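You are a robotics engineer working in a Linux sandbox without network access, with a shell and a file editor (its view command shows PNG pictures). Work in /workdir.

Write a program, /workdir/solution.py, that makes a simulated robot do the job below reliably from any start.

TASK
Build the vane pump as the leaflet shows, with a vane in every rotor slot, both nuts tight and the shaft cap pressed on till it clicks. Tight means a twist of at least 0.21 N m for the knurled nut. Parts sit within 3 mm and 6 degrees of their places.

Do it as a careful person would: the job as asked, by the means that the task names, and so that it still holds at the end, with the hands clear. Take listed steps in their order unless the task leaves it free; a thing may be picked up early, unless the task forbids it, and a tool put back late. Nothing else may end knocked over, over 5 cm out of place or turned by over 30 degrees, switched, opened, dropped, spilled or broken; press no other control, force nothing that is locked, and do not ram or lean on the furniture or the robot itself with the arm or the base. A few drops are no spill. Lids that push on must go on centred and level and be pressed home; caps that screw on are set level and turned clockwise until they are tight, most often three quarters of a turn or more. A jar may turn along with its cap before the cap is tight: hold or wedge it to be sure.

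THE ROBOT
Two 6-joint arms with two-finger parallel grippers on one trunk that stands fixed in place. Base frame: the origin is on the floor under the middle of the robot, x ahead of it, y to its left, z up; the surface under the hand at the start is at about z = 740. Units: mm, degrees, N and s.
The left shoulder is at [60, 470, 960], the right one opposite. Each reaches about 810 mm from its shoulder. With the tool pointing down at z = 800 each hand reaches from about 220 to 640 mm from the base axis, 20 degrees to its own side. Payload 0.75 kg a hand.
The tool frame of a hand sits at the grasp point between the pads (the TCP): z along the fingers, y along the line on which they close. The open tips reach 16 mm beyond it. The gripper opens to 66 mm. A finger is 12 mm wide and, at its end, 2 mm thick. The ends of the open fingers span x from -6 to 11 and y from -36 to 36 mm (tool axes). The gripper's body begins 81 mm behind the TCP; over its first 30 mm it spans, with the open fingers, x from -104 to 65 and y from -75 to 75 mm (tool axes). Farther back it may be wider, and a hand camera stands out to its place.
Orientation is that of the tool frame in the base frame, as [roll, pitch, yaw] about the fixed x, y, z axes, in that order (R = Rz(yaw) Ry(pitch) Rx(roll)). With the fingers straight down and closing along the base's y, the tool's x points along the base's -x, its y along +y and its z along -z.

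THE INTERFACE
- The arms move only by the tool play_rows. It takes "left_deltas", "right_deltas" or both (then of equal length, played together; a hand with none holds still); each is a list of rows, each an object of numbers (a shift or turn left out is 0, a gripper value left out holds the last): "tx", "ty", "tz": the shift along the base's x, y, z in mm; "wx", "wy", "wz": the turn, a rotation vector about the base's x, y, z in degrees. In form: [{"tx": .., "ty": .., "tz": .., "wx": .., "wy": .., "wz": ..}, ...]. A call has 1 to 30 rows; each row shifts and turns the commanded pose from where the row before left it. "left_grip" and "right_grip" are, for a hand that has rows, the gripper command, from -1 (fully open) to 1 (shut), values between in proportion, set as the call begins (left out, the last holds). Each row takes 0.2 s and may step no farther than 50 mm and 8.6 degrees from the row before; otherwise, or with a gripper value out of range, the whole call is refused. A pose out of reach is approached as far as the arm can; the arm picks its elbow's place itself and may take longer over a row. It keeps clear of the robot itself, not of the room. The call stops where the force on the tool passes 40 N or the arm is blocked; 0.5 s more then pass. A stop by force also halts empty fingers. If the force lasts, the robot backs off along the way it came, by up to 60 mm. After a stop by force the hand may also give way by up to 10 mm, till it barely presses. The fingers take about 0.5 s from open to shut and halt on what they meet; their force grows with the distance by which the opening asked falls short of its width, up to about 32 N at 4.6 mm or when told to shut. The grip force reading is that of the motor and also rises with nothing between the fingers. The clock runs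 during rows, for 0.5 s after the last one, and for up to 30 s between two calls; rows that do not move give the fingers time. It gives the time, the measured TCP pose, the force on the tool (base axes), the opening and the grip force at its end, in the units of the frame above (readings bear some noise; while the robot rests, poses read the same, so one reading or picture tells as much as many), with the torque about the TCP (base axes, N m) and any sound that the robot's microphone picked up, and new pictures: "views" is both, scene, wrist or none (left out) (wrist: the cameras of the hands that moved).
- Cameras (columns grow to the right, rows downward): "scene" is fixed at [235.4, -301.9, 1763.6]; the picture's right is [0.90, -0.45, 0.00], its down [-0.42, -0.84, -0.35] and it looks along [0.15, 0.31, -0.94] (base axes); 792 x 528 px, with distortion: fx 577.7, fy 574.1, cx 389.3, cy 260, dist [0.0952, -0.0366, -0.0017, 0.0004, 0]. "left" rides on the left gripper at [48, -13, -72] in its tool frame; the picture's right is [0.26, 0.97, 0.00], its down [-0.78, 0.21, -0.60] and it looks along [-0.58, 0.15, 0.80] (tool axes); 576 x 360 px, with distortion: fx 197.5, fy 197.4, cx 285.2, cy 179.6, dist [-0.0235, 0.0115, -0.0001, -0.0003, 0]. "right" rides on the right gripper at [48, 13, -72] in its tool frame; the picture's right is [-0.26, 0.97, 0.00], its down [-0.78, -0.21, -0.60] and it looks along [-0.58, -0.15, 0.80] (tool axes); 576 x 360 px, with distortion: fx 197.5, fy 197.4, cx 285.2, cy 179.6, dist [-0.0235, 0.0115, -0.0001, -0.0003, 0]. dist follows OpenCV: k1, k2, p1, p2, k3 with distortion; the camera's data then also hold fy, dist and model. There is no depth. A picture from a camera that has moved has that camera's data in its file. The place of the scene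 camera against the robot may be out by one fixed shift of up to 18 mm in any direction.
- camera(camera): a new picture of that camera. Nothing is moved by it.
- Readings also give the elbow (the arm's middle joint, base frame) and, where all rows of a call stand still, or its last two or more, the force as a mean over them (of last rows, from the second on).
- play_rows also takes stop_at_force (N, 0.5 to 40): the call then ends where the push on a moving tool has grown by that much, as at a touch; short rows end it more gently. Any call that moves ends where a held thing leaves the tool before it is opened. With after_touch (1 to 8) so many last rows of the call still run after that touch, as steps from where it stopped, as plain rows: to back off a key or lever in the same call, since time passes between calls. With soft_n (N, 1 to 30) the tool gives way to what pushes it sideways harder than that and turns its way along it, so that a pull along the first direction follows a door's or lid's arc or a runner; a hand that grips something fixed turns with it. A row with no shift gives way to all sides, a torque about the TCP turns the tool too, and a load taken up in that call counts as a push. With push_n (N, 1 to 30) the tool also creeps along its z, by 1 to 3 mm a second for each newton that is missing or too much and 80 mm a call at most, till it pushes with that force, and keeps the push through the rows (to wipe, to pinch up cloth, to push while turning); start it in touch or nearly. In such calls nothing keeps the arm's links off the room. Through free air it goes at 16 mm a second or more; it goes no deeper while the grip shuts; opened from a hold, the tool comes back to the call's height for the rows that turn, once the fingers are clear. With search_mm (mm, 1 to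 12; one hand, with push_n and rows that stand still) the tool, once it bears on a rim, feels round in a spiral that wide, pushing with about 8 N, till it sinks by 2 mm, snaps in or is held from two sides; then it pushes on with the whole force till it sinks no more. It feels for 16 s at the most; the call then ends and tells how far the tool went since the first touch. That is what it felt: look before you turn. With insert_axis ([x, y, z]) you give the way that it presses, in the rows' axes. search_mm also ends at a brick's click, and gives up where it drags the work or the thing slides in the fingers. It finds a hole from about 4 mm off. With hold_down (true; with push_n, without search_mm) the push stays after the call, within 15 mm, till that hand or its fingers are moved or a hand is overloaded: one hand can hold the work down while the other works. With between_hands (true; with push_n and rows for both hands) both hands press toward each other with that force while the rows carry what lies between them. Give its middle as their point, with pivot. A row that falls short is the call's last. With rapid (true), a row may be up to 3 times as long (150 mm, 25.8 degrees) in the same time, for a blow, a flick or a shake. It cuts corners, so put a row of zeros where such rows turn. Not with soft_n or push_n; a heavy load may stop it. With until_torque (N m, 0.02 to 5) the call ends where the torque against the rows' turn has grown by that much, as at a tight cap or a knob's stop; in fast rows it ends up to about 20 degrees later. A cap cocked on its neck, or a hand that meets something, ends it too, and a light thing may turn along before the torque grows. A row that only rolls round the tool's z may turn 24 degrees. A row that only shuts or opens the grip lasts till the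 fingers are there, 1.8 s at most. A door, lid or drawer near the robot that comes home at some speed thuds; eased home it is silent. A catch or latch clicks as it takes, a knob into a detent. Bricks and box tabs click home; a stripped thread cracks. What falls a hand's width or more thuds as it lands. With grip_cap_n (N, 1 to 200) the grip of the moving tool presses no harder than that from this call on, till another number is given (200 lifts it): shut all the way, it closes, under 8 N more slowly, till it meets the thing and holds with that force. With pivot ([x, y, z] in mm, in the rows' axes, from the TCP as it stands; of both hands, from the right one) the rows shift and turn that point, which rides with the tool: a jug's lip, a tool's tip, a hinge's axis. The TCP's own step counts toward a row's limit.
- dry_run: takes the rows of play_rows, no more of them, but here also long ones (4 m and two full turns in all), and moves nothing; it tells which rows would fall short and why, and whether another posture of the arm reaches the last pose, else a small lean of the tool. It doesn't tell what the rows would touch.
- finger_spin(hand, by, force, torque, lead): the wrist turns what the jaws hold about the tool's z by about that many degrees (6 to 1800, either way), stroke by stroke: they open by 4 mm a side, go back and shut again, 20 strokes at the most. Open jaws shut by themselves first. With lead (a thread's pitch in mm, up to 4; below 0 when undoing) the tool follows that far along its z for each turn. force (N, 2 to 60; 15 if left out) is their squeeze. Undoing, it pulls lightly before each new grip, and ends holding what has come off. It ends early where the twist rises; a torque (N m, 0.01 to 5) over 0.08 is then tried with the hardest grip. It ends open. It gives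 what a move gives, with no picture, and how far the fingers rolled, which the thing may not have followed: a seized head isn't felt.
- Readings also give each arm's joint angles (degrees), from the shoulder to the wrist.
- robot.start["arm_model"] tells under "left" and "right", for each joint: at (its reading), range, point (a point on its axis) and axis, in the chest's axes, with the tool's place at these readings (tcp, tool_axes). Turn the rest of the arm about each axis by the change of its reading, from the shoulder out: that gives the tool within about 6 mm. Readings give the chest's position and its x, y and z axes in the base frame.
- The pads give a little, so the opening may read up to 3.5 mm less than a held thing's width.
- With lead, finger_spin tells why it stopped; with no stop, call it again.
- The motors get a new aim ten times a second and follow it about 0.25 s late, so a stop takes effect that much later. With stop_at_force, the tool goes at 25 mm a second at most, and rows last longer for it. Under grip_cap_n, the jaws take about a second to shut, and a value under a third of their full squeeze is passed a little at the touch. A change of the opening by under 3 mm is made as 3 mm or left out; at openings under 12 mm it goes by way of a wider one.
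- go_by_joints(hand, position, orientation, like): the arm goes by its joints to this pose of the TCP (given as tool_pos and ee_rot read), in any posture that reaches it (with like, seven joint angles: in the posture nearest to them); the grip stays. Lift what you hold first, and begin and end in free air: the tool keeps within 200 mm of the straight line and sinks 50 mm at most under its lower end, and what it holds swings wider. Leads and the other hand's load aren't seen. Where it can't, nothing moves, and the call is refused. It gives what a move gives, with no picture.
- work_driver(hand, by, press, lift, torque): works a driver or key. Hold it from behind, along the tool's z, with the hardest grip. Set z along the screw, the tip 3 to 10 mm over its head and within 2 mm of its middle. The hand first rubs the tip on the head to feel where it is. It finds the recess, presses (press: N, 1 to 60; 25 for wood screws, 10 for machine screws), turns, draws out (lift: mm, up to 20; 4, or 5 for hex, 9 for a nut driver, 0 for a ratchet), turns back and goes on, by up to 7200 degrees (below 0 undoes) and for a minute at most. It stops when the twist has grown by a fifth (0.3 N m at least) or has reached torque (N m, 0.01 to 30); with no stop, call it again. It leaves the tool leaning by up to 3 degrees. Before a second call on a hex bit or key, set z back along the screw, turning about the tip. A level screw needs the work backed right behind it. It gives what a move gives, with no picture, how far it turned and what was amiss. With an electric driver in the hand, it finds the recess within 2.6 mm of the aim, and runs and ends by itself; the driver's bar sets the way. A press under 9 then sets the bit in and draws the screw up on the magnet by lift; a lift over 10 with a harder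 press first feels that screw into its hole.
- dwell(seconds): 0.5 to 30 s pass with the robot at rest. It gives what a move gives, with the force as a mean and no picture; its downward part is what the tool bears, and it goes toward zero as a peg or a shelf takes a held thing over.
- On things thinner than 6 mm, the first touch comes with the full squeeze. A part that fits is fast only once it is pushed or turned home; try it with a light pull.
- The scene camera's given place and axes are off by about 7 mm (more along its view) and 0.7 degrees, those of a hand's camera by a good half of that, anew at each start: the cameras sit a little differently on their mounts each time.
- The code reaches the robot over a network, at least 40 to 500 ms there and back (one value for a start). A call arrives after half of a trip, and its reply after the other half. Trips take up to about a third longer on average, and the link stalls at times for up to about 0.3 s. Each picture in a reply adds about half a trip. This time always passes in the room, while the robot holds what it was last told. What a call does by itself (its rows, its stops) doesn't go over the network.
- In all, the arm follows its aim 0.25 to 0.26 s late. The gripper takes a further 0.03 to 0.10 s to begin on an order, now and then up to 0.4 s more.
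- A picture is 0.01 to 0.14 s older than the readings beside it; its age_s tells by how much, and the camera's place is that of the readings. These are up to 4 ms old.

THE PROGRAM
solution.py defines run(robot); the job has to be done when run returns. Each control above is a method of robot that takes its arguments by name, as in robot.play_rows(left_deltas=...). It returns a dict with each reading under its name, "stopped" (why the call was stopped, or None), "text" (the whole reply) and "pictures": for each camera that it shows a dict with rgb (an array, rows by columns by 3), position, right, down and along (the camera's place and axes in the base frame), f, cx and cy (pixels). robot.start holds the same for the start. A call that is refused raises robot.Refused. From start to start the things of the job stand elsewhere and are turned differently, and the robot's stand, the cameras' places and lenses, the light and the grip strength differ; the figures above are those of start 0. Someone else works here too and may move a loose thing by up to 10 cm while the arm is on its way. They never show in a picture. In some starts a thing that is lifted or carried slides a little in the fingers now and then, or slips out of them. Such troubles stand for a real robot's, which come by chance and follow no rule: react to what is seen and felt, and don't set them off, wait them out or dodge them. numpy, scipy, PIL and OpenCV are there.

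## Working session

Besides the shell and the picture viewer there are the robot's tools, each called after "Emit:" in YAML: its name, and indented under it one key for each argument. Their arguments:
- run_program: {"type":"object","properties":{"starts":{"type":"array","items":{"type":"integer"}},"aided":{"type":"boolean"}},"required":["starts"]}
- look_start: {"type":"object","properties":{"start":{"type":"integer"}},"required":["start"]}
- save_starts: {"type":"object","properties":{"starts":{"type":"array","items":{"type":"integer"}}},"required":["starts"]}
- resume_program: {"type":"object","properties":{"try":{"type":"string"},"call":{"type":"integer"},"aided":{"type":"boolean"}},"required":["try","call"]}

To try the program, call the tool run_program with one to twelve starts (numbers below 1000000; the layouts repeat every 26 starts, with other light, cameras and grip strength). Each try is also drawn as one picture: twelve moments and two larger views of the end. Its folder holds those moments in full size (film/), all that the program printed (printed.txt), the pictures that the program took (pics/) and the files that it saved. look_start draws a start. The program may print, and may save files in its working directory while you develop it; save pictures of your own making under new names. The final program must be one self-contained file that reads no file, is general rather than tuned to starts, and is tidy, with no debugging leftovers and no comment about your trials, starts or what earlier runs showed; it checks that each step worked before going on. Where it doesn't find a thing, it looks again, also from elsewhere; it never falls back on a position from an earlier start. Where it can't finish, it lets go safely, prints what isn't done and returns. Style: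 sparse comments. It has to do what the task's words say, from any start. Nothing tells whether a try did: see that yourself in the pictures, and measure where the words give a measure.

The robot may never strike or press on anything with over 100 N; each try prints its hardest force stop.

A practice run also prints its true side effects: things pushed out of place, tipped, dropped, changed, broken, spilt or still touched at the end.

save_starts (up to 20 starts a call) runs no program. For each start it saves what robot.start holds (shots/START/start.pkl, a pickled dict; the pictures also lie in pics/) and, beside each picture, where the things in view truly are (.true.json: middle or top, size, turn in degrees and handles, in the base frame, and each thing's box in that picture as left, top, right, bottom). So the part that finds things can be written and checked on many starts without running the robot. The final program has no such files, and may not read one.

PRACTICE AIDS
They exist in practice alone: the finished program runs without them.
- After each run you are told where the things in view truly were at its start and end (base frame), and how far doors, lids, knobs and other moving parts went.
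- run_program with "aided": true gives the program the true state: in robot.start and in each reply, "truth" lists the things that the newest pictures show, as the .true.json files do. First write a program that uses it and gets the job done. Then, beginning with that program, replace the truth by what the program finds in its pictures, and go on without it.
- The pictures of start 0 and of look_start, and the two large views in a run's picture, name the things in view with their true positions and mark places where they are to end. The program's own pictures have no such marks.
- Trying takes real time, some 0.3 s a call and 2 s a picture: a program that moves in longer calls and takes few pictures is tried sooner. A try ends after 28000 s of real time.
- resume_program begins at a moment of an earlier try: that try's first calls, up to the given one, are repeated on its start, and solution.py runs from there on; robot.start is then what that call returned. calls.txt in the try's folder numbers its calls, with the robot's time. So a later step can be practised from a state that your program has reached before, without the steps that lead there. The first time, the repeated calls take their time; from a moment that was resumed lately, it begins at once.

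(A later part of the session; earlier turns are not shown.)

```bash
cd /workdir; cat src/i_cell.py; cat my/hooks.py my/x4.py my/build.sh my/sum.sh
```

```text
# ---------------------------------------------------------------- the robot in its room

TABLE_AREA = (225, 790, -600, 640)
LEANS = {**dict.fromkeys(PLATES, (9, 9)), **dict.fromkeys((NUT, CAP, ROTOR), (2, 3))}
FIRM = (0.3, 0.15)
LEVELS = (0, 10, 15, 18, 26)
IN_PLACE = (0.2, 0.2, 0.05, 0.3, 0.3, 0.5)


class Cell:
    def __init__(self, robot):
        self.robot, self.world = robot, World()
        self.arms = {name: Arm(self, name) for name in SIDES}
        self.clicked = False
        self.take(robot.start)
        self.base, self.tray, self.board, self.leaflet, self.ring, self.cover, self.cap, *self.nuts = (
            Thing(self.world, kind) for kind in (BASE, TRAY, BOARD, LEAFLET, RING, COVER, CAP, NUT, NUT))
        *self.pins, self.shaft, self.rotor = (Thing(self.world, kind) for kind, _ in TRAY_PLACES[:4])
        self.vanes = [Thing(self.world, VANE) for _ in range(6)]
        self.bronze, self.steel = (Thing(self.world, kind) for kind, _ in BOARD_PLACES)
        self.views, self.shunned = {}, collections.Counter()

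    def take(self, reply):
        for arm in self.arms.values():
            arm.take(reply)
        heard = ' '.join(line for line in reply.get('text', '').split('\n') if line.startswith('heard'))
        self.clicked |= 'snap' in heard or 'click' in heard
        return reply

    def other(self, arm):
        return self.arms['left' if arm.name == 'right' else 'right']

    def room(self, *without):
        held = [arm.load for arm in self.arms.values()]
        return things_body([t for t in self.world.known() if t not in without and t not in held])

    def snap(self, *arms):
        reply = self.take(self.robot.play_rows(views='wrist', **{arm.name + '_deltas': [{}] for arm in arms}))
        return {arm: reply['pictures'].get(arm.name) or self.robot.camera(camera=arm.name)['pictures'][arm.name]
                for arm in arms}

    def look(self, arms, *focus, jolt=1.0):
        """Takes pictures with the hands' cameras and fits the things in focus, the loads and what lies near."""
        for t in self.world.things:
            t.score = t.size = 0.0
        loads = [arm.load for arm in self.arms.values() if arm.load]
        for load in loads:
            load.doubt(pinch_doubt(load.M, 0.2 * jolt, 0.6 * jolt))
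        for arm, picture in self.snap(*arms).items():
            self.views[arm] = View(picture)
        for arm in arms:
            self.fit_view(arm, [t.root() for t in focus], loads)

    def fit_view(self, arm, focus, loads):
        view, camera = self.views[arm], arm.hand.camera
        rays = {t: camera.pose()[:3, 3] - t.middle() for t in self.world.known()
                if t.root() is t and t is not self.leaflet and t not in focus + loads}
        near = [t for t, ray in rays.items() if norm(ray) < min(180 + t.kind.radius, 2.2 * ray[2])]
        for lead in sorted(dict.fromkeys(focus + loads), key=lambda t: t.parent is not arm.hand):
            group, before = self.world.group(lead) if lead not in loads else [lead], self.world.P.copy()
            if self.world.observe(view, camera, group, 0.5 if lead in loads else 0.42) is False:
                # A load that its own camera has just seen cannot have shifted in the fingers: the hand is off.
                if lead in loads and lead.size < 25:
                    lead.doubt(pinch_doubt(lead.M, 3, 7))
                else:
                    (lead.parent if lead in loads else arm.hand).loosen()
                if not self.world.observe(view, camera, group, 0.45 if lead in loads else 0.55):
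                    self.world.P[:] = before
        for lead in near:
            self.world.observe(view, camera, self.world.group(lead), 0.62)

    def go(self, arm, goal):
        """Takes a hand to goal by a clear way, if there is one."""
        other = arm_body(self.other(arm))
        free = hand_body(max(arm.hand.opening, arm.asked), arm.load).clearance(goal[None], other)[0] > 2
        corners = find_way(arm, goal, self.room() + other) if free else None
        if corners is None:
            return False
        arm.follow(joint_path(corners))
        if norm(delta(arm.pose(), goal)[:3]) > 30:
            raise Trouble(f'the {arm.name} hand was held up on its way')
        return True

    def go_home(self, arm):
        return self.go(arm, home_pose(arm.name))

    def travel(self, arm, goal):
        """Takes a hand to goal, sending the other one home if it is in the way."""
        if not self.go(arm, goal) and not (self.go_home(self.other(arm)) and self.go(arm, goal)):
            raise Trouble(f'the {arm.name} hand finds no clear way')

    def make_room(self, arm, poses):
        other = self.other(arm)
        if hand_body(OPEN, arm.load).clearance(np.array(poses), arm_body(other)).min() < 2:
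            self.go_home(other)

    def calibrate(self, arm):
        done = 0
        for opening in (OPEN, 22, 44, 56, 32):
            arm.grip(opening, 4)
            done += self.world.calibrate(self.snap(arm)[arm], arm.hand)
            if done == 2:
                break
        arm.grip(OPEN)
        if not done:
            raise Trouble(f'the {arm.name} camera does not show its fingers')

    def ground(self, point):
        """The height of what lies uppermost at a point of the table."""
        column = np.r_[point[:2], 0] + np.outer(TABLE + np.arange(125), UP)
        inside = np.min([s.distance(column) for s in self.room().solids], 0) < 0.1
        return column[inside, 2].max(initial=TABLE)

    def seek(self, view, camera, thing, area=TABLE_AREA, least=0.5, levels=(0,)):
        """Looks for a thing that stands at one of the levels above the table, and enters it."""
        kind, lean = thing.kind, LEANS.get(thing.kind, FIRM)
        thing.known = False
        twins = [t.middle() for t in self.world.known() if t.kind is kind]

        def likely(pose):
            middle = xf(pose, kind.middle)
            if any(norm((middle - twin)[:2]) < kind.high[0] + 6 for twin in twins):
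                return False
            return len(levels) == 1 or abs(self.ground(middle) - xf(pose, kind.shape.skin)[:, 2].min()) < 4

        levels = [BODY_TOP - TABLE] if kind is BASE else [7] if kind in PLATES else levels
        found = self.world.find(view, camera, kind, [flat(z=TABLE + z) for z in levels], area, lean, likely)
        if not found or found[0] < least:
            return False
        if kind in (BASE, BOARD, TRAY) and yaw_of(found[1]) > 0:
            found = (found[0], found[1] @ flat(yaw=180), found[2] @ flat(yaw=180))
        self.world.enter(view, camera, thing, found, lean)
        contents = {TRAY: zip(self.pins + [self.shaft, self.rotor] + self.vanes, TRAY_PLACES),
                    BOARD: zip((self.bronze, self.steel), BOARD_PLACES)}
        for part, (_, M) in contents.get(kind, ()):
            if not part.seen:
                part.put(thing, M, IN_PLACE)
        return True

    def inspect(self, arm, target, distance):
        """Brings a hand's camera to look down on target; False if it has no such view."""
        views = viewpoints(arm.name, target, (distance, distance + 40), (50, 65, 80), (14,))
        q = inverse(arm.name, views)
        cost = strain(q) + np.nan_to_num(np.abs(q - arm.hand.joints())).max(1) / 100 + 0.6 * views[:, 2, 2]
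        order = np.argsort(cost)[:min((cost < np.inf).sum(), 30)]
        if len(order):
            cost[order] += 2 * crowding(hand_body(OPEN, arm.load).clearance(views[order], self.room()), 20, FAR)
        if not len(order) or cost[order].min() == np.inf:
            return False
        self.travel(arm, views[order[cost[order].argmin()]])
        return True

    def nearest(self, point):
        return self.arms['left' if point[1] > 0 else 'right']

    def look_at(self, point, distance, *focus):
        """Looks down on a point with the nearer hand that can, and returns that hand."""
        for arm in self.nearest(point), self.other(self.nearest(point)):
            if not arm.load and self.inspect(arm, point, distance):
                self.look([arm], *focus)
                return arm
        return None

    def borne_out(self, thing):
        """Looks at a thing from near, and forgets it if it is not there."""
        thing.doubt(lying_doubt(thing.pose(), 3, 0, 0, 0))
        thing.known = bool(self.look_at(thing.middle(), 150, thing)) and thing.score > 0.48
        return thing.known

    def overview(self):
        """The scene camera's picture, with both arms out of its way."""
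        for name, arm in self.arms.items():
            self.go(arm, aside_pose(name))
        return View(self.robot.camera(camera='scene')['pictures']['scene'])

    def seek_about(self, thing, point, distance):
        arm = self.look_at(point, distance)
        area = (max(point[0] - 150, TABLE_AREA[0]), point[0] + 150, point[1] - 150, point[1] + 150)
        return bool(arm) and self.seek(self.views[arm], arm.hand.camera, thing, area, 0.45, LEVELS) and self.borne_out(thing)

    def locate(self, thing):
        """Finds a thing anew: round about where it was, then from the scene camera, then all over the table."""
        holder, last = thing.parent, [xf(thing.pose(), thing.kind.middle)] if thing.seen else []
        if thing.known and holder in (self.tray, self.board):
            self.look_at(last[0], 220, holder)
            if holder.score < 0.4:
                self.locate(holder)
                self.look_at(thing.middle(), 180, thing)
            if thing.score > 0.48:
                return
        thing.known = False
        if any(self.seek_about(thing, point * (1, 1, 0) + UP * (TABLE + 20), d) for point in last for d in (200, 270)):
            return
        if self.seek(self.overview(), self.world.scene, thing, least=0.4, levels=LEVELS) and self.borne_out(thing):
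            return
        places = np.array(grid((350, 560), range(-450, 500, 225), [TABLE + 10]))
        for point in sorted(places, key=lambda p: norm(p - last[0]) if last else 0):
            if self.seek_about(thing, point, 210):
                return
        raise Lost(f'the {thing.kind.name} is nowhere to be seen')

    def survey(self):
        for name, arm in self.arms.items():
            arm.jump(aside_pose(name))
        view = View(self.robot.camera(camera='scene')['pictures']['scene'])
        self.world.scene.put(None, view.pose, (12, 12, 13, 0.6, 0.6, 0.6))
        self.seek(view, self.world.scene, self.leaflet, (560, 900, -350, 350), 0.4)
        for thing in (self.tray, self.base, self.board, self.cover, self.ring, self.cap, *self.nuts):
            self.seek(view, self.world.scene, thing, least=0.55 if thing.kind in LEANS else 0.4)
        for arm in self.arms.values():
            arm.follow(joint_path([arm.hand.joints(), inverse(arm.name, home_pose(arm.name))]))
            self.calibrate(arm)
        for thing in (self.board, self.base, self.tray):
            if thing.known:
                self.look_at(thing.middle(), 230, thing)
            if not thing.known or thing.score < 0.4:
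                self.locate(thing)


# dev instrumentation, appended after the sources
exec(open('/workdir/my/tools.py').read())
import traceback,copy
LOG=open('log.txt','w',buffering=1)
def S(v,n=1): return '['+' '.join(('%.*f'%(n,x)).replace('-0.0','0').replace('.0','') if n==1 else '%.*f'%(n,x) for x in v)+']'
def log(*a): print('%6.1f'%NOW[0],*a,file=LOG)
NOW=[0.];CALLS=[0];LOOKS=[0];TRUTH=[None];MOVES=[];T0=time.process_time()
class Spy:
    def __init__(s,robot): s._r=robot;s.start=robot.start;s.Refused=robot.Refused
    def __getattr__(s,name):
        f=getattr(s._r,name)
        def call(**k):
            r=f(**k);CALLS[0]+=1;NOW[0]=r.get('time',NOW[0])
            if r.get('truth'): TRUTH[0]=r['truth']
            if r.get('stopped'): log('STOPPED',name,r['stopped'])
            for l in r.get('text','').split('\n'):
                if any(w in l.lower() for w in ('sound','heard','click','thud','crack','slip','left the tool','microphone')): log('TEXT',l[:200])
            return r
        return call
_follow=Arm.follow
def follow(s,path,free=True,push=0.0,**o):
    o['push']=push
    q0=s.hand.q.copy();a0=s.aim.copy();err=s.hand.error().copy();lag=s.lag.copy();r=_follow(s,path,free,**o)
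    goal=forward(s.name,np.array(path[-1]));d=delta(goal,forward(s.name,s.hand.q+err))
    MOVES.append((s.name,free,s.weight,q0,a0,np.array(path)-err,s.aim.copy(),s.hand.q.copy(),lag,r['stopped']))
    log(' mv',s.name[0],len(path),('' if free else 'c')+(' p%g'%o['push'] if o.get('push') else ''),S(goal[:3,3],0),'miss',S(d[:3]),'%.1f'%norm(d[3:]),'Fz %.0f'%r[s.name+'_force'][2])
    return r
Arm.follow=follow
_grip=Arm.grip
def grip(s,w,*a,**k):
    p=s.pose();r=_grip(s,w,*a,**k);log(' grip',s.name[0],w,'->',r,S(delta(p,s.pose())[:3]));return r
Arm.grip=grip
_snap=Cell.snap
def snap(c,*arms):
    r=_snap(c,*arms);c._pics=r;return r
Cell.snap=snap
def nm(t): return t.kind.name.split()[-1 if t.kind in (PIN,BASE,RING) else 0][:6]
def draw(c,arm,name,text=''):
    v=c.views[arm];w=c.world;cam=arm.hand.camera
    S=w.sights(v,cam,[t for t in w.known() if t is not c.leaflet])
    im=overlay(v,[si.project(w.relative(cam,t)[0])[0] for t,si in S.items()],size=1152,centre=v.size/2,half=288,dot=3,gamma=.75)[216:936]
    cv2.putText(im,name+' '+text,(4,20),0,.7,(0,0,0),4);cv2.putText(im,name+' '+text,(4,20),0,.7,(255,255,255),1)
    os.makedirs('ov',exist_ok=True);cv2.imwrite(f'ov/{name}.jpg',im[:,:,::-1],[1,88])
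def state(c):
    r,v,p=c.robot,c.views,getattr(c,'_pics',None);c.robot,c.views,c._pics=None,{},None
    try: return dumps(c)
    finally: c.robot,c.views,c._pics=r,v,p
import io
class _P(pickle.Pickler):
    def persistent_id(s,o):
        if isinstance(o,Kind): return 'K'+o.name
        if isinstance(o,Hold): return [('H',k.name,k.holds.index(o)) for k in globals().values() if isinstance(k,Kind) and o in k.holds][0]
        if isinstance(o,type) and o.__name__ in globals() and globals()[o.__name__] is o and o.__name__ not in ('Rotation',): return 'C'+o.__name__
    def reducer_override(s,o):
        if type(o).__name__ in globals() and globals()[type(o).__name__] is type(o) and not isinstance(o,(type,Kind)) and hasattr(o,'__dict__'): return (object.__new__,(type(o),),o.__dict__)
        return NotImplemented
class _U(pickle.Unpickler):
    def persistent_load(s,i):
        if i[0]=='H': return s.persistent_load('K'+i[1]).holds[i[2]]
        return globals()[i[1:]] if i[0]=='C' else [k for k in globals().values() if isinstance(k,Kind) and k.name==i[1:]][0]
def dumps(o):
    f=io.BytesIO();_P(f).dump(o);return f.getvalue()
def loads(b): return _U(io.BytesIO(b)).load()
_fit=Cell.fit_view
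def fit_view(c,arm,*a,**k):
    if not getattr(c,'_fresh',0): return _fit(c,arm,*a,**k)
    p=arm.pose();r=_fit(c,arm,*a,**k)
    c._note.append(f'{arm.name[0]}{S(delta(p,arm.pose())[:3])}');return r
Cell.fit_view=fit_view
_look=Cell.look
def look(c,arms,*focus,**k):
    LOOKS[0]+=1;n=LOOKS[0];c._note=[];c._fresh=0;st=state(c);c._fresh=1;t0=time.process_time()
    seen=_look(c,arms,*focus,**k);c._fresh=0
    os.makedirs('st',exist_ok=True)
    pickle.dump((st,{a.name:({**p,'rgb':cv2.imencode('.png',p['rgb'])[1]},a.hand.q,a.hand.opening) for a,p in c._pics.items()},TRUTH[0],[c.world.things.index(t) for t in focus]),open(f'st/{n:03d}.pkl','wb'))
    show=list(dict.fromkeys([t.root() for t in focus]+list(focus)+[a.load for a in c.arms.values() if a.load]))
    log('look',n,' '.join(c._note),' '.join('%s:%.2f/%d'%(nm(t),t.score,t.size) for t in show),*['held %s t%.1f inB %s'%(S(a.load.M[:3,3]),tilt_of(a.load.pose()),S(local_delta(c.base.pose(),a.load.pose())[[0,1,2,5]])) for a in c.arms.values() if a.load])
    for a in arms: draw(c,a,f'{n:03d}{a.name[0]}')
    return seen
Cell.look=look
def mark(c,name):
    os.makedirs('ck',exist_ok=True);pickle.dump((state(c),CALLS[0],LOOKS[0]),open(f'ck/{name}.pkl','wb'));log('=== checkpoint',name,'call',CALLS[0],'cpu %.0f'%(time.process_time()-T0))
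    pickle.dump(MOVES,open('moves.pkl','wb'))
def restore(path,robot):
    st,CALLS[0],LOOKS[0]=pickle.load(open(path,'rb'));c=loads(st);c.robot=robot;return c
def true_of(name,near):
    name={'vane':'pump vane','rotor':'slotted rotor','shaft':'pump shaft','nut':'knurled nut','cap':'shaft cap','cover':'pump cover','bronze plate':'bronze wear plate','steel plate':'steel port plate'}.get(name,name)
    T=[t for t in TRUTH[0] or [] if t['name']==name]
    if not T: return '-'
    t=min(T,key=lambda t:norm(np.array(t['centre'])-near));return 'TRUE %s yaw %d tilt %d'%(S(t['centre'],0),t['yaw'],t['tilt'])
START=int(os.getcwd().split('start')[-1]) if 'start' in os.getcwd() else -1

def print(*a,**k):
    import builtins
    if START<0 or 'file' in k: return builtins.print(*a,**k)
    log('PRINT',*a)
def todo(c,names=None,first=0):
    for i,(name,step,thing) in enumerate(c.steps()):
        if i>=first and (names is None or i in names):
            try: c.do(name,step,thing)
            except Exception:
                log('FAILED',name,traceback.format_exc())
                try: c.withdraw()
                except Exception: log(traceback.format_exc())
            mark(c,'s%02d'%i)
PLAN={}
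def run(robot):
    c=Builder(Spy(robot))
    try:
        c.prepare();mark(c,'survey');todo(c,PLAN.get(START));c.withdraw()
    except Exception: log(traceback.format_exc())
    mark(c,'end')
#!/bin/bash
# build.sh [experiment file]: dev build with hooks; no argument: the clean program
cd /workdir
if [ -z "$1" ]; then cat src/*.py > solution.py; else cat src/*.py my/hooks.py "$1" > solution.py; fi
python -c "import ast;ast.parse(open('/workdir/solution.py').read())"
#!/bin/bash
# sum.sh run [start]: the events of a dev run
for d in /workdir/runs/$1_start${2:-*}; do echo "## $d"; grep -h "PRINT\|FAILED\|STOPPED\|TEXT\|checkpoint\|Error\|direct " $d/log.txt | sed 's/=== checkpoint //; s/ call [0-9]* cpu [0-9]*//; s/ \+/ /g' | cut -c1-${W:-110} | tr '\n' ';' | sed 's/\.[0-9] / /g'; echo; done
```

```bash
cd /workdir; cat src/j_hands.py
```

```text
# ---------------------------------------------------------------- picking and fitting

Plan = collections.namedtuple('Plan', 'cost arm hold grip seat', defaults=(np.inf, None, None, None, None))
EASY = 1.3
HOVER = 28.0


@dataclasses.dataclass(eq=False)
class Seat:
    """Where a thing belongs, on a parent or on the table.

    entries are the heights above it at which the thing meets something; it is let go at the height end.
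    It comes down from the side that drift points to. ways are its choices of price, lean and end."""
    parent: Thing
    M: np.ndarray
    entries: tuple = (0,)
    end: float = 0.0
    drift: tuple = (0, 0, 0)
    lean: tuple = (0, 0, 0)
    ways: tuple = ()

    def pose(self, height=0.0):
        shift = UP * height + np.multiply(self.drift, max(height - self.entries[0] - 4, 0))
        return (self.parent.pose() if self.parent else np.eye(4)) @ moved(self.M, np.r_[shift, self.lean])

    def turned(self, M):
        return dataclasses.replace(self, M=self.M @ M)

    def choices(self):
        return [(price, dataclasses.replace(self, lean=lean, end=end)) for price, lean, end in self.ways] or [(0, self)]

    def offset(self, thing):
        M = inv(self.parent.pose()) @ thing.pose() if self.parent else thing.pose()
        return local_delta(self.M, moved(M, -np.r_[0, 0, 0, self.lean]))


def approach_way(pose):
    """The direction nearest to straight up that keeps a thing midway between the fingers."""
    way = UP - pose[:3, 1] * pose[2, 1]
    return way / norm(way)


def pairing(pick, place, hold):
    """Cost of each grip at the pick, with the best like side for it at the place."""
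    barred = np.where((TILTS < hold.tilts[0]) | (TILTS > hold.tilts[1]), np.inf, 0)
    return pick + place.min(-3, keepdims=True) + np.maximum(10 - TILTS, 0) / 60 + barred + hold.price


class Fitter(Cell):
    def pick_costs(self, arm, thing, pose, hold, more=Body()):
        """Costs by skew, like side, azimuth and tilt; more is something else that is in the way."""
        grips, room = grip_poses(thing.kind, hold), self.room(thing) + more
        return np.array([price + pose_costs(arm.name, pose @ skew @ grips, 45 * UP, room, hold.wide, hold.width)
                         for price, skew in skews(thing.kind, hold)])

    def place_costs(self, arm, kind, seat, hold, room):
        """Costs by the seat's choice, like side, azimuth and tilt."""
        return np.array([price + pose_costs(arm.name, way.pose(way.end) @ grip_poses(kind, hold),
                                            (way.pose(way.entries[0] + HOVER) - way.pose(way.end))[:3, 3], room,
                                            hold.width - 1, hold.loose) for price, way in seat.choices()])

    def places(self, thing, seat):
        """The costs of putting a thing on a seat, by arm and hold."""
        room = self.room(thing)
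        return {(arm, hold): self.place_costs(arm, thing.kind, seat, hold, room) + self.shunned[thing, arm, hold]
                for arm in self.arms.values() for hold in thing.kind.holds if not (hold.spare and seat.parent)}

    def plan(self, thing, seat, places=None, pose=None, former=Plan()):
        """How a thing is best taken from pose to its seat, which is turned to suit the grip."""
        kind, best = thing.kind, Plan()
        for (arm, hold), place in (places or self.places(thing, seat)).items():
            if place.min() + hold.price >= best.cost + 0.3:
                continue
            cost = pairing(self.pick_costs(arm, thing, thing.pose() if pose is None else pose, hold), place.min(0), hold)
            grips = grip_poses(kind, hold)
            askew = np.array([skew @ grips for _, skew in skews(kind, hold)])
            if former.arm is arm:
                cost -= 0.3 * (np.abs(askew - former.grip).max((-2, -1)) < 1e-6)
            i = np.unravel_index(cost.argmin(), cost.shape)
            if cost[i] < best.cost:
                way, side = np.unravel_index(place[..., i[2], i[3]].argmin(), place.shape[:2])
                turned = seat.choices()[way][1].turned(grips[side, i[2], i[3]] @ inv(grips[i[1:]]))
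                best = Plan(cost[i], arm, hold, askew[i], turned)
        return best

    def free_spots(self, thing, period):
        """Poses for a thing on free parts of the table, and how cramped each is."""
        points = np.array(grid(range(280, 601, 40), range(-400, 401, 40), [TABLE]), float)
        gaps = np.min([s.distance(points + UP * 8) for s in self.room(thing).solids], 0) - thing.kind.high[0]
        yaws = range(0, period or 1, 20)
        return (np.array([flat(*p, yaw) for p in points[gaps > 22] for yaw in yaws]),
                np.repeat(crowding(gaps[gaps > 22], 22, 110), len(yaws)))

    def layover(self, thing, seat, places):
        """The cost of changing the grip at a free spot of the table, and that spot."""
        kind = thing.kind
        spots, cramped = self.free_spots(thing, kind.period)
        legs = np.full((2, len(spots)), np.inf)
        for arm, hold in itertools.product(self.arms.values(), kind.holds):
            there = pose_costs(arm.name, spots[:, None, None, None] @ grip_poses(kind, hold), 45 * UP)
            pick = self.pick_costs(arm, thing, thing.pose(), hold).min(0)
            legs[0] = np.minimum(legs[0], pairing(pick, there, hold).min((1, 2, 3)))
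            if (arm, hold) in places:
                legs[1] = np.minimum(legs[1], pairing(there, places[arm, hold].min(0), hold).min((1, 2, 3)))
        hoped, best = legs.sum(0), (np.inf, None)
        for i in np.argsort(hoped + 0.7 * cramped + norm(spots[:, :3, 3] - thing.middle(), axis=1) / 2000)[:90:3]:
            if hoped[i] < best[0] - 0.25:
                spot = Seat(None, spots[i])
                cost = self.plan(thing, spot).cost + self.plan(thing, seat, places, spots[i]).cost
                best = min(best, (cost, spot), key=lambda b: b[0])
        return best

    def over(self, thing, grip, height):
        pose = thing.pose() @ grip
        return shifted(pose, approach_way(pose) * height)

    def confirm(self, arm, thing):
        self.look([arm], thing)
        if thing.score < 0.38:
            raise Trouble(f'the {thing.kind.name} is not where it was')

    def pick(self, thing, seat, places=None):
        """Picks a thing up for its seat: the arm, and the seat turned to suit the grip."""
        kind, plan, root, places = thing.kind, Plan(), thing.root(), places or self.places(thing, seat)
        for _ in range(4):
            former, plan = plan, self.plan(thing, seat, places, former=plan)
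            _, arm, hold, grip, turned = plan
            if not arm:
                raise Trouble(f'no hand can take the {kind.name} to its place')
            clear = kind.height - hold.height + 6
            back = self.over(thing, grip, clear + 10) @ flat(8, 0, -35)
            if former.arm is arm and norm(delta(arm.pose(), back)) < 25:
                break
            self.travel(arm, back)
            if root is not self.base:
                root.doubt(lying_doubt(root.pose(), 3, *LEANS.get(root.kind, (0, 0)), 1.5 * bool(root.kind.period)) / 2)
            self.confirm(arm, thing)
        self.make_room(arm, [self.over(thing, grip, h) for h in (0, 40)])
        arm.line(self.over(thing, grip, clear), 10, wait=1, **arm.fingers(hold.wide))
        self.confirm(arm, thing)
        arm.trim(self.over(thing, grip, clear), across=1.5, height=4, tries=2)
        arm.line(self.over(thing, grip, 1.5), 6)
        self.look([arm], thing)
        arm.trim(self.over(thing, grip, 0.5), across=1.3, height=1.5)
        arm.grip(0, 4)
        if not arm.spans(hold.width):
            arm.grip(hold.wide)
            raise Trouble(f'the fingers missed the {kind.name}')
        arm.take_up(thing, hold)
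        self.look([arm])
        arm.line(raised(arm.pose(), 40), 8)
        self.see_load([arm])
        return arm, turned

    def see_load(self, eyes, *focus, jolt=1.0):
        """Looks, and checks that the first of the hands still has its load."""
        arm = eyes[0]
        if not arm.spans(arm.hold.width):
            raise Trouble(f'the {arm.load.kind.name} has slipped from the fingers')
        self.look(eyes, *focus, jolt=jolt)

    def lay_handy(self, thing, seat, places, anyway=False):
        """Moves a thing to a free spot of the table if one grip will not take it to its seat."""
        if not thing.known or (self.plan(thing, seat, places).cost > EASY and thing.root() is thing
                               and not self.borne_out(thing)):
            self.locate(thing)
        cost = np.inf if anyway else self.plan(thing, seat, places).cost
        if cost > EASY and thing.kind not in (PIN, SHAFT):
            detour, spot = self.layover(thing, seat, places)
            log('direct %.1f detour %.1f' % (cost, detour))
            if detour + (1.0 if thing.kind is VANE else 0.6) < cost:
                self.set_down(*self.pick(thing, spot))

    def fetch(self, thing, seat):
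        places = self.places(thing, seat)
        self.lay_handy(thing, seat, places)
        return self.pick(thing, seat, places)

    def watch(self, worker, target, poses):
        """Brings the other hand's camera to where it sees target from another side than the worker's does."""
        arm = self.other(worker)
        views = np.r_[arm.pose()[None], viewpoints(arm.name, target, (135, 175, 230), (12, 25, 40, 55))]
        eyes = views[:, :3, 3] + views[:, :3, :3] @ CAMERA[arm.name][:3, 3]
        rays = (eyes - target) / norm(eyes - target, axis=1)[:, None]
        own = xf(poses[0], CAMERA[worker.name][:3, 3]) - target
        q = inverse(arm.name, views)
        cost = (strain(q) + 1.5 * (rays[:, :2] @ own[:2] / norm(own[:2])) ** 2 + norm(eyes - target, axis=1) / 150
                + 0.8 * (rays[:, 2] - 0.45) ** 2 + np.nan_to_num(np.abs(q - arm.hand.joints())).max(1) / 500)
        C = xf(inv(arm.hand.camera.pose()), target)
        cost[0] += -0.25 if abs(C[0]) < 0.7 * C[2] and -0.6 * C[2] < C[1] < 0.15 * C[2] else np.inf
        busy = sum((arm_body(worker, pose) for pose in poses), self.room())
        screens = hand_body(worker.hand.opening, None, poses[0]).solids + self.room().solids
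        r = min(worker.load.kind.high[0], 20) if worker.load else 10
        marks = target + np.array(grid((-r, r), (-r, r), (3, 15)))
        order = np.argsort(cost)[:min((cost < np.inf).sum(), 150)]
        if len(order):
            cost[order] += 2 * crowding(hand_body(arm.hand.opening).clearance(views[order], busy), 8, 25)
            cost[order] += [2 * hidden(screens, eyes[i], marks).mean() for i in order]
        for i in sorted(order, key=lambda i: cost[i])[:4]:
            if cost[i] < np.inf and (i == 0 or self.go(arm, views[i])):
                return [worker, arm]
        self.make_room(worker, poses)
        return [worker]

    def above(self, arm, seat, height):
        """Tool pose that has the load at a height above its seat."""
        return seat.pose(height) @ inv(arm.load.M)

    def aim_at(self, seat, height, eyes):
        arm = eyes[0]
        for _ in range(3):
            off = seat.offset(arm.load)
            if norm(off[:2]) < 0.7 and norm(off[3:]) < 0.43 * arm.load.kind.slant and abs(off[2] - height) < 2:
                break
            arm.trim(self.above(arm, seat, height), arm.load.M[:3, 3], 0.7, 2, 2)
            self.see_load(eyes, self.base)

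    def line_up(self, arm, seat, later=()):
        """Brings the load to above where it enters, and returns its hand and the one that watches."""
        entry = seat.entries[0]
        self.travel(arm, self.above(arm, seat, entry + HOVER))
        self.see_load([arm], self.base)
        poses = [self.above(arm, seat, h) for h in (entry + 3, seat.end, entry + 40)]
        eyes = self.watch(arm, seat.pose(entry)[:3, 3], poses + list(later))
        self.see_load(eyes, self.base)
        for height, step in ((11, 8), (4, 3)):
            arm.line(self.above(arm, seat, entry + height), step)
            self.see_load(eyes, self.base)
        self.aim_at(seat, entry + 3, eyes)
        return eyes

    def lower(self, seat, eyes):
        """Works the load down to where it is let go, backing off wherever it catches."""
        arm, stalls, tries = eyes[0], 0, 0
        thing = arm.load
        off = seat.offset(thing)
        while off[2] > seat.end + 1:
            height = off[2]
            ahead = max([e for e in seat.entries if e < height + 4], default=-np.inf)
            step = 4.5 if height < ahead + 4 else min(max(height - ahead - 2, 4.5), 14)
            arm.sway(self.above(arm, seat, height), self.above(arm, seat, max(height - step, seat.end - 2)), thing.M[:3, 3],
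                     0.8 + 0.5 * stalls, 0.6 * stalls * bool(thing.kind.period), step / 6.5)
            if seat.parent is self.rotor:
                self.rotor.doubt((0.05, 0.05, 0, 0, 0, 1))
            self.see_load(eyes, self.base, jolt=3)
            off = seat.offset(thing)
            log('   off', S(off))
            stalls = stalls + 1 if height - off[2] < 1.2 else 0
            perched = norm(off[:2]) > 1.2 and any(abs(off[2] - e) < 2 for e in seat.entries)
            if stalls and off[2] < seat.end + 2.8 and not perched and norm(off[3:5]) < thing.kind.slant:
                break
            if stalls > (0 if perched else 2) or norm(off[3:5]) > thing.kind.slant:
                stalls, tries = 0, tries + 1
                if tries > 8:
                    raise Trouble(f'the {thing.kind.name} does not go in')
                arm.line(self.above(arm, seat, off[2] + 5), 3, free=False)
                self.see_load(eyes, self.base, jolt=3)
                self.aim_at(seat, off[2] + 4, eyes)
                off = seat.offset(thing)

    def release(self, arm, opening):
        arm.drop()
        arm.relax()
        arm.grip(opening)

    def flush(self, vane, eyes):
        """Whether a steep view has a vane's colour in its slot and none round about; None without such a view."""
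        points = xf(vane.pose(), grid((-3, 0, 3), [0], [22.4]) + grid((-3, 1, 5), (-5.5, 5.5), [22.4]) + grid((-9, 11.5), [0], [22.4]))
        for arm in eyes:
            view, camera = self.views[arm], arm.hand.camera
            C, ray = xf(inv(camera.pose()), points), camera.pose()[:3, 3] - points[1]
            screens = [s for owner, solids in self.world.screens(camera).items() if owner is not vane for s in solids]
            shown = view.shows(C) & ~hidden(screens, np.zeros(3), C)
            if ray[2] > 0.5 * norm(ray) and norm(ray) < 200 and shown[:3].sum() > 1 and shown[3:].sum() > 4:
                brown = view.sample(view.likeness('brown'), C) > 0.8
                log('   flush', arm.name, shown * 1, brown * 1)
                return brown[:3][shown[:3]].mean() > 0.6 and (brown & shown)[3:].sum() < 2
        return None

    def on_seat(self, thing, seat, eyes):
        if thing.kind is not VANE:
            off = seat.offset(thing)
            return thing.score > 0.35 and abs(off[2]) < 2.8 and norm(off[3:5]) < 2.5
        thing.M = seat.M
        for arm in [None] + eyes[::-1]:
            if arm and self.inspect(arm, thing.middle() + 11 * UP, 125):
                self.look([arm], self.base)
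            if self.flush(thing, [arm] if arm else eyes):
                return True
        return False

    def let_go(self, seat, eyes):
        """Leaves the load on its seat, and checks that it is there."""
        arm = eyes[0]
        thing, hold, seat = arm.load, arm.hold, dataclasses.replace(seat, lean=(0, 0, 0))
        self.release(arm, hold.loose)
        thing.put(seat.parent, seat.M, (0.3, 0.3, 1.5, 0.7, 0.7, 1.5 * bool(thing.kind.period)))
        arm.line(raised(arm.pose(), thing.kind.height - hold.height + 25), 8)
        self.look(eyes, self.base, thing)
        log('   seated', S(seat.offset(thing)), '%.2f' % thing.score, true_of(thing.kind.name, thing.middle()))
        if not self.on_seat(thing, seat, eyes):
            raise Trouble(f'the {thing.kind.name} is not on its seat')
        thing.put(seat.parent, seat.M @ flat(yaw=seat.offset(thing)[5]), (0.2, 0.2, 0.2, 0.2, 0.2, 0.7 * bool(thing.kind.period)))

    def set_down(self, arm, spot):
        thing, hold = arm.load, arm.hold
        self.make_room(arm, [self.above(arm, spot, 0)])
        self.travel(arm, self.above(arm, spot, 35))
        self.see_load([arm])
        for height in (8, 3, -2, -4):
            arm.line(self.above(arm, spot, height), 4, free=height > 5)
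            if height < 0 and spot.offset(thing)[2] > height + 3:
                break
        pose = thing.pose()
        self.release(arm, hold.wide)
        thing.put(None, flat(*pose[:2, 3], TABLE, yaw_of(pose)), (3, 3, *FIRM, FIRM[1], 3 * bool(thing.kind.period)))
        arm.line(raised(arm.pose(), thing.kind.height + 25), 8)
        self.confirm(arm, thing)

    def fit(self, thing, seat):
        arm, seat = self.fetch(thing, seat)
        eyes = self.line_up(arm, seat)
        self.lower(seat, eyes)
        self.let_go(seat, eyes)

    def free_hand(self, arm):
        """Takes a hand out of the work and sets down what it still holds."""
        thing = arm.load
        if thing and not arm.spans(arm.hold.width):
            thing.put(None, thing.pose(), np.zeros(6))
            thing.known = False
            arm.drop()
        if not arm.load and arm.asked < arm.hand.opening:
            self.release(arm, arm.hand.opening + 8)
        foot = min(thing.pose()[2, 3], arm.pose()[2, 3] - 20) if arm.load else arm.pose()[2, 3] - 16
        rise = min(BODY_TOP + 85 - foot, 85)
        if rise > 0 and norm((arm.pose() - self.base.pose())[:2, 3]) < 70 and arm.straight(raised(arm.pose(), rise)) is not None:
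            arm.line(raised(arm.pose(), rise), 5, free=False)
        if arm.load:
            self.shunned[thing, arm, arm.hold] += 0.7
            spots, cramped = self.free_spots(thing, 360)
            cost = cramped + pose_costs(arm.name, spots @ inv(thing.M), 45 * UP, self.room(), arm.hold.width, arm.hold.wide)
            self.set_down(arm, Seat(None, spots[cost.argmin()]))

    def recover(self, thing):
        """Frees the hands after trouble with a thing, and finds out where it is."""
        for arm in self.arms.values():
            self.free_hand(arm)
        if not thing.known or thing.root() is not self.base or not self.borne_out(thing):
            self.locate(thing)
```

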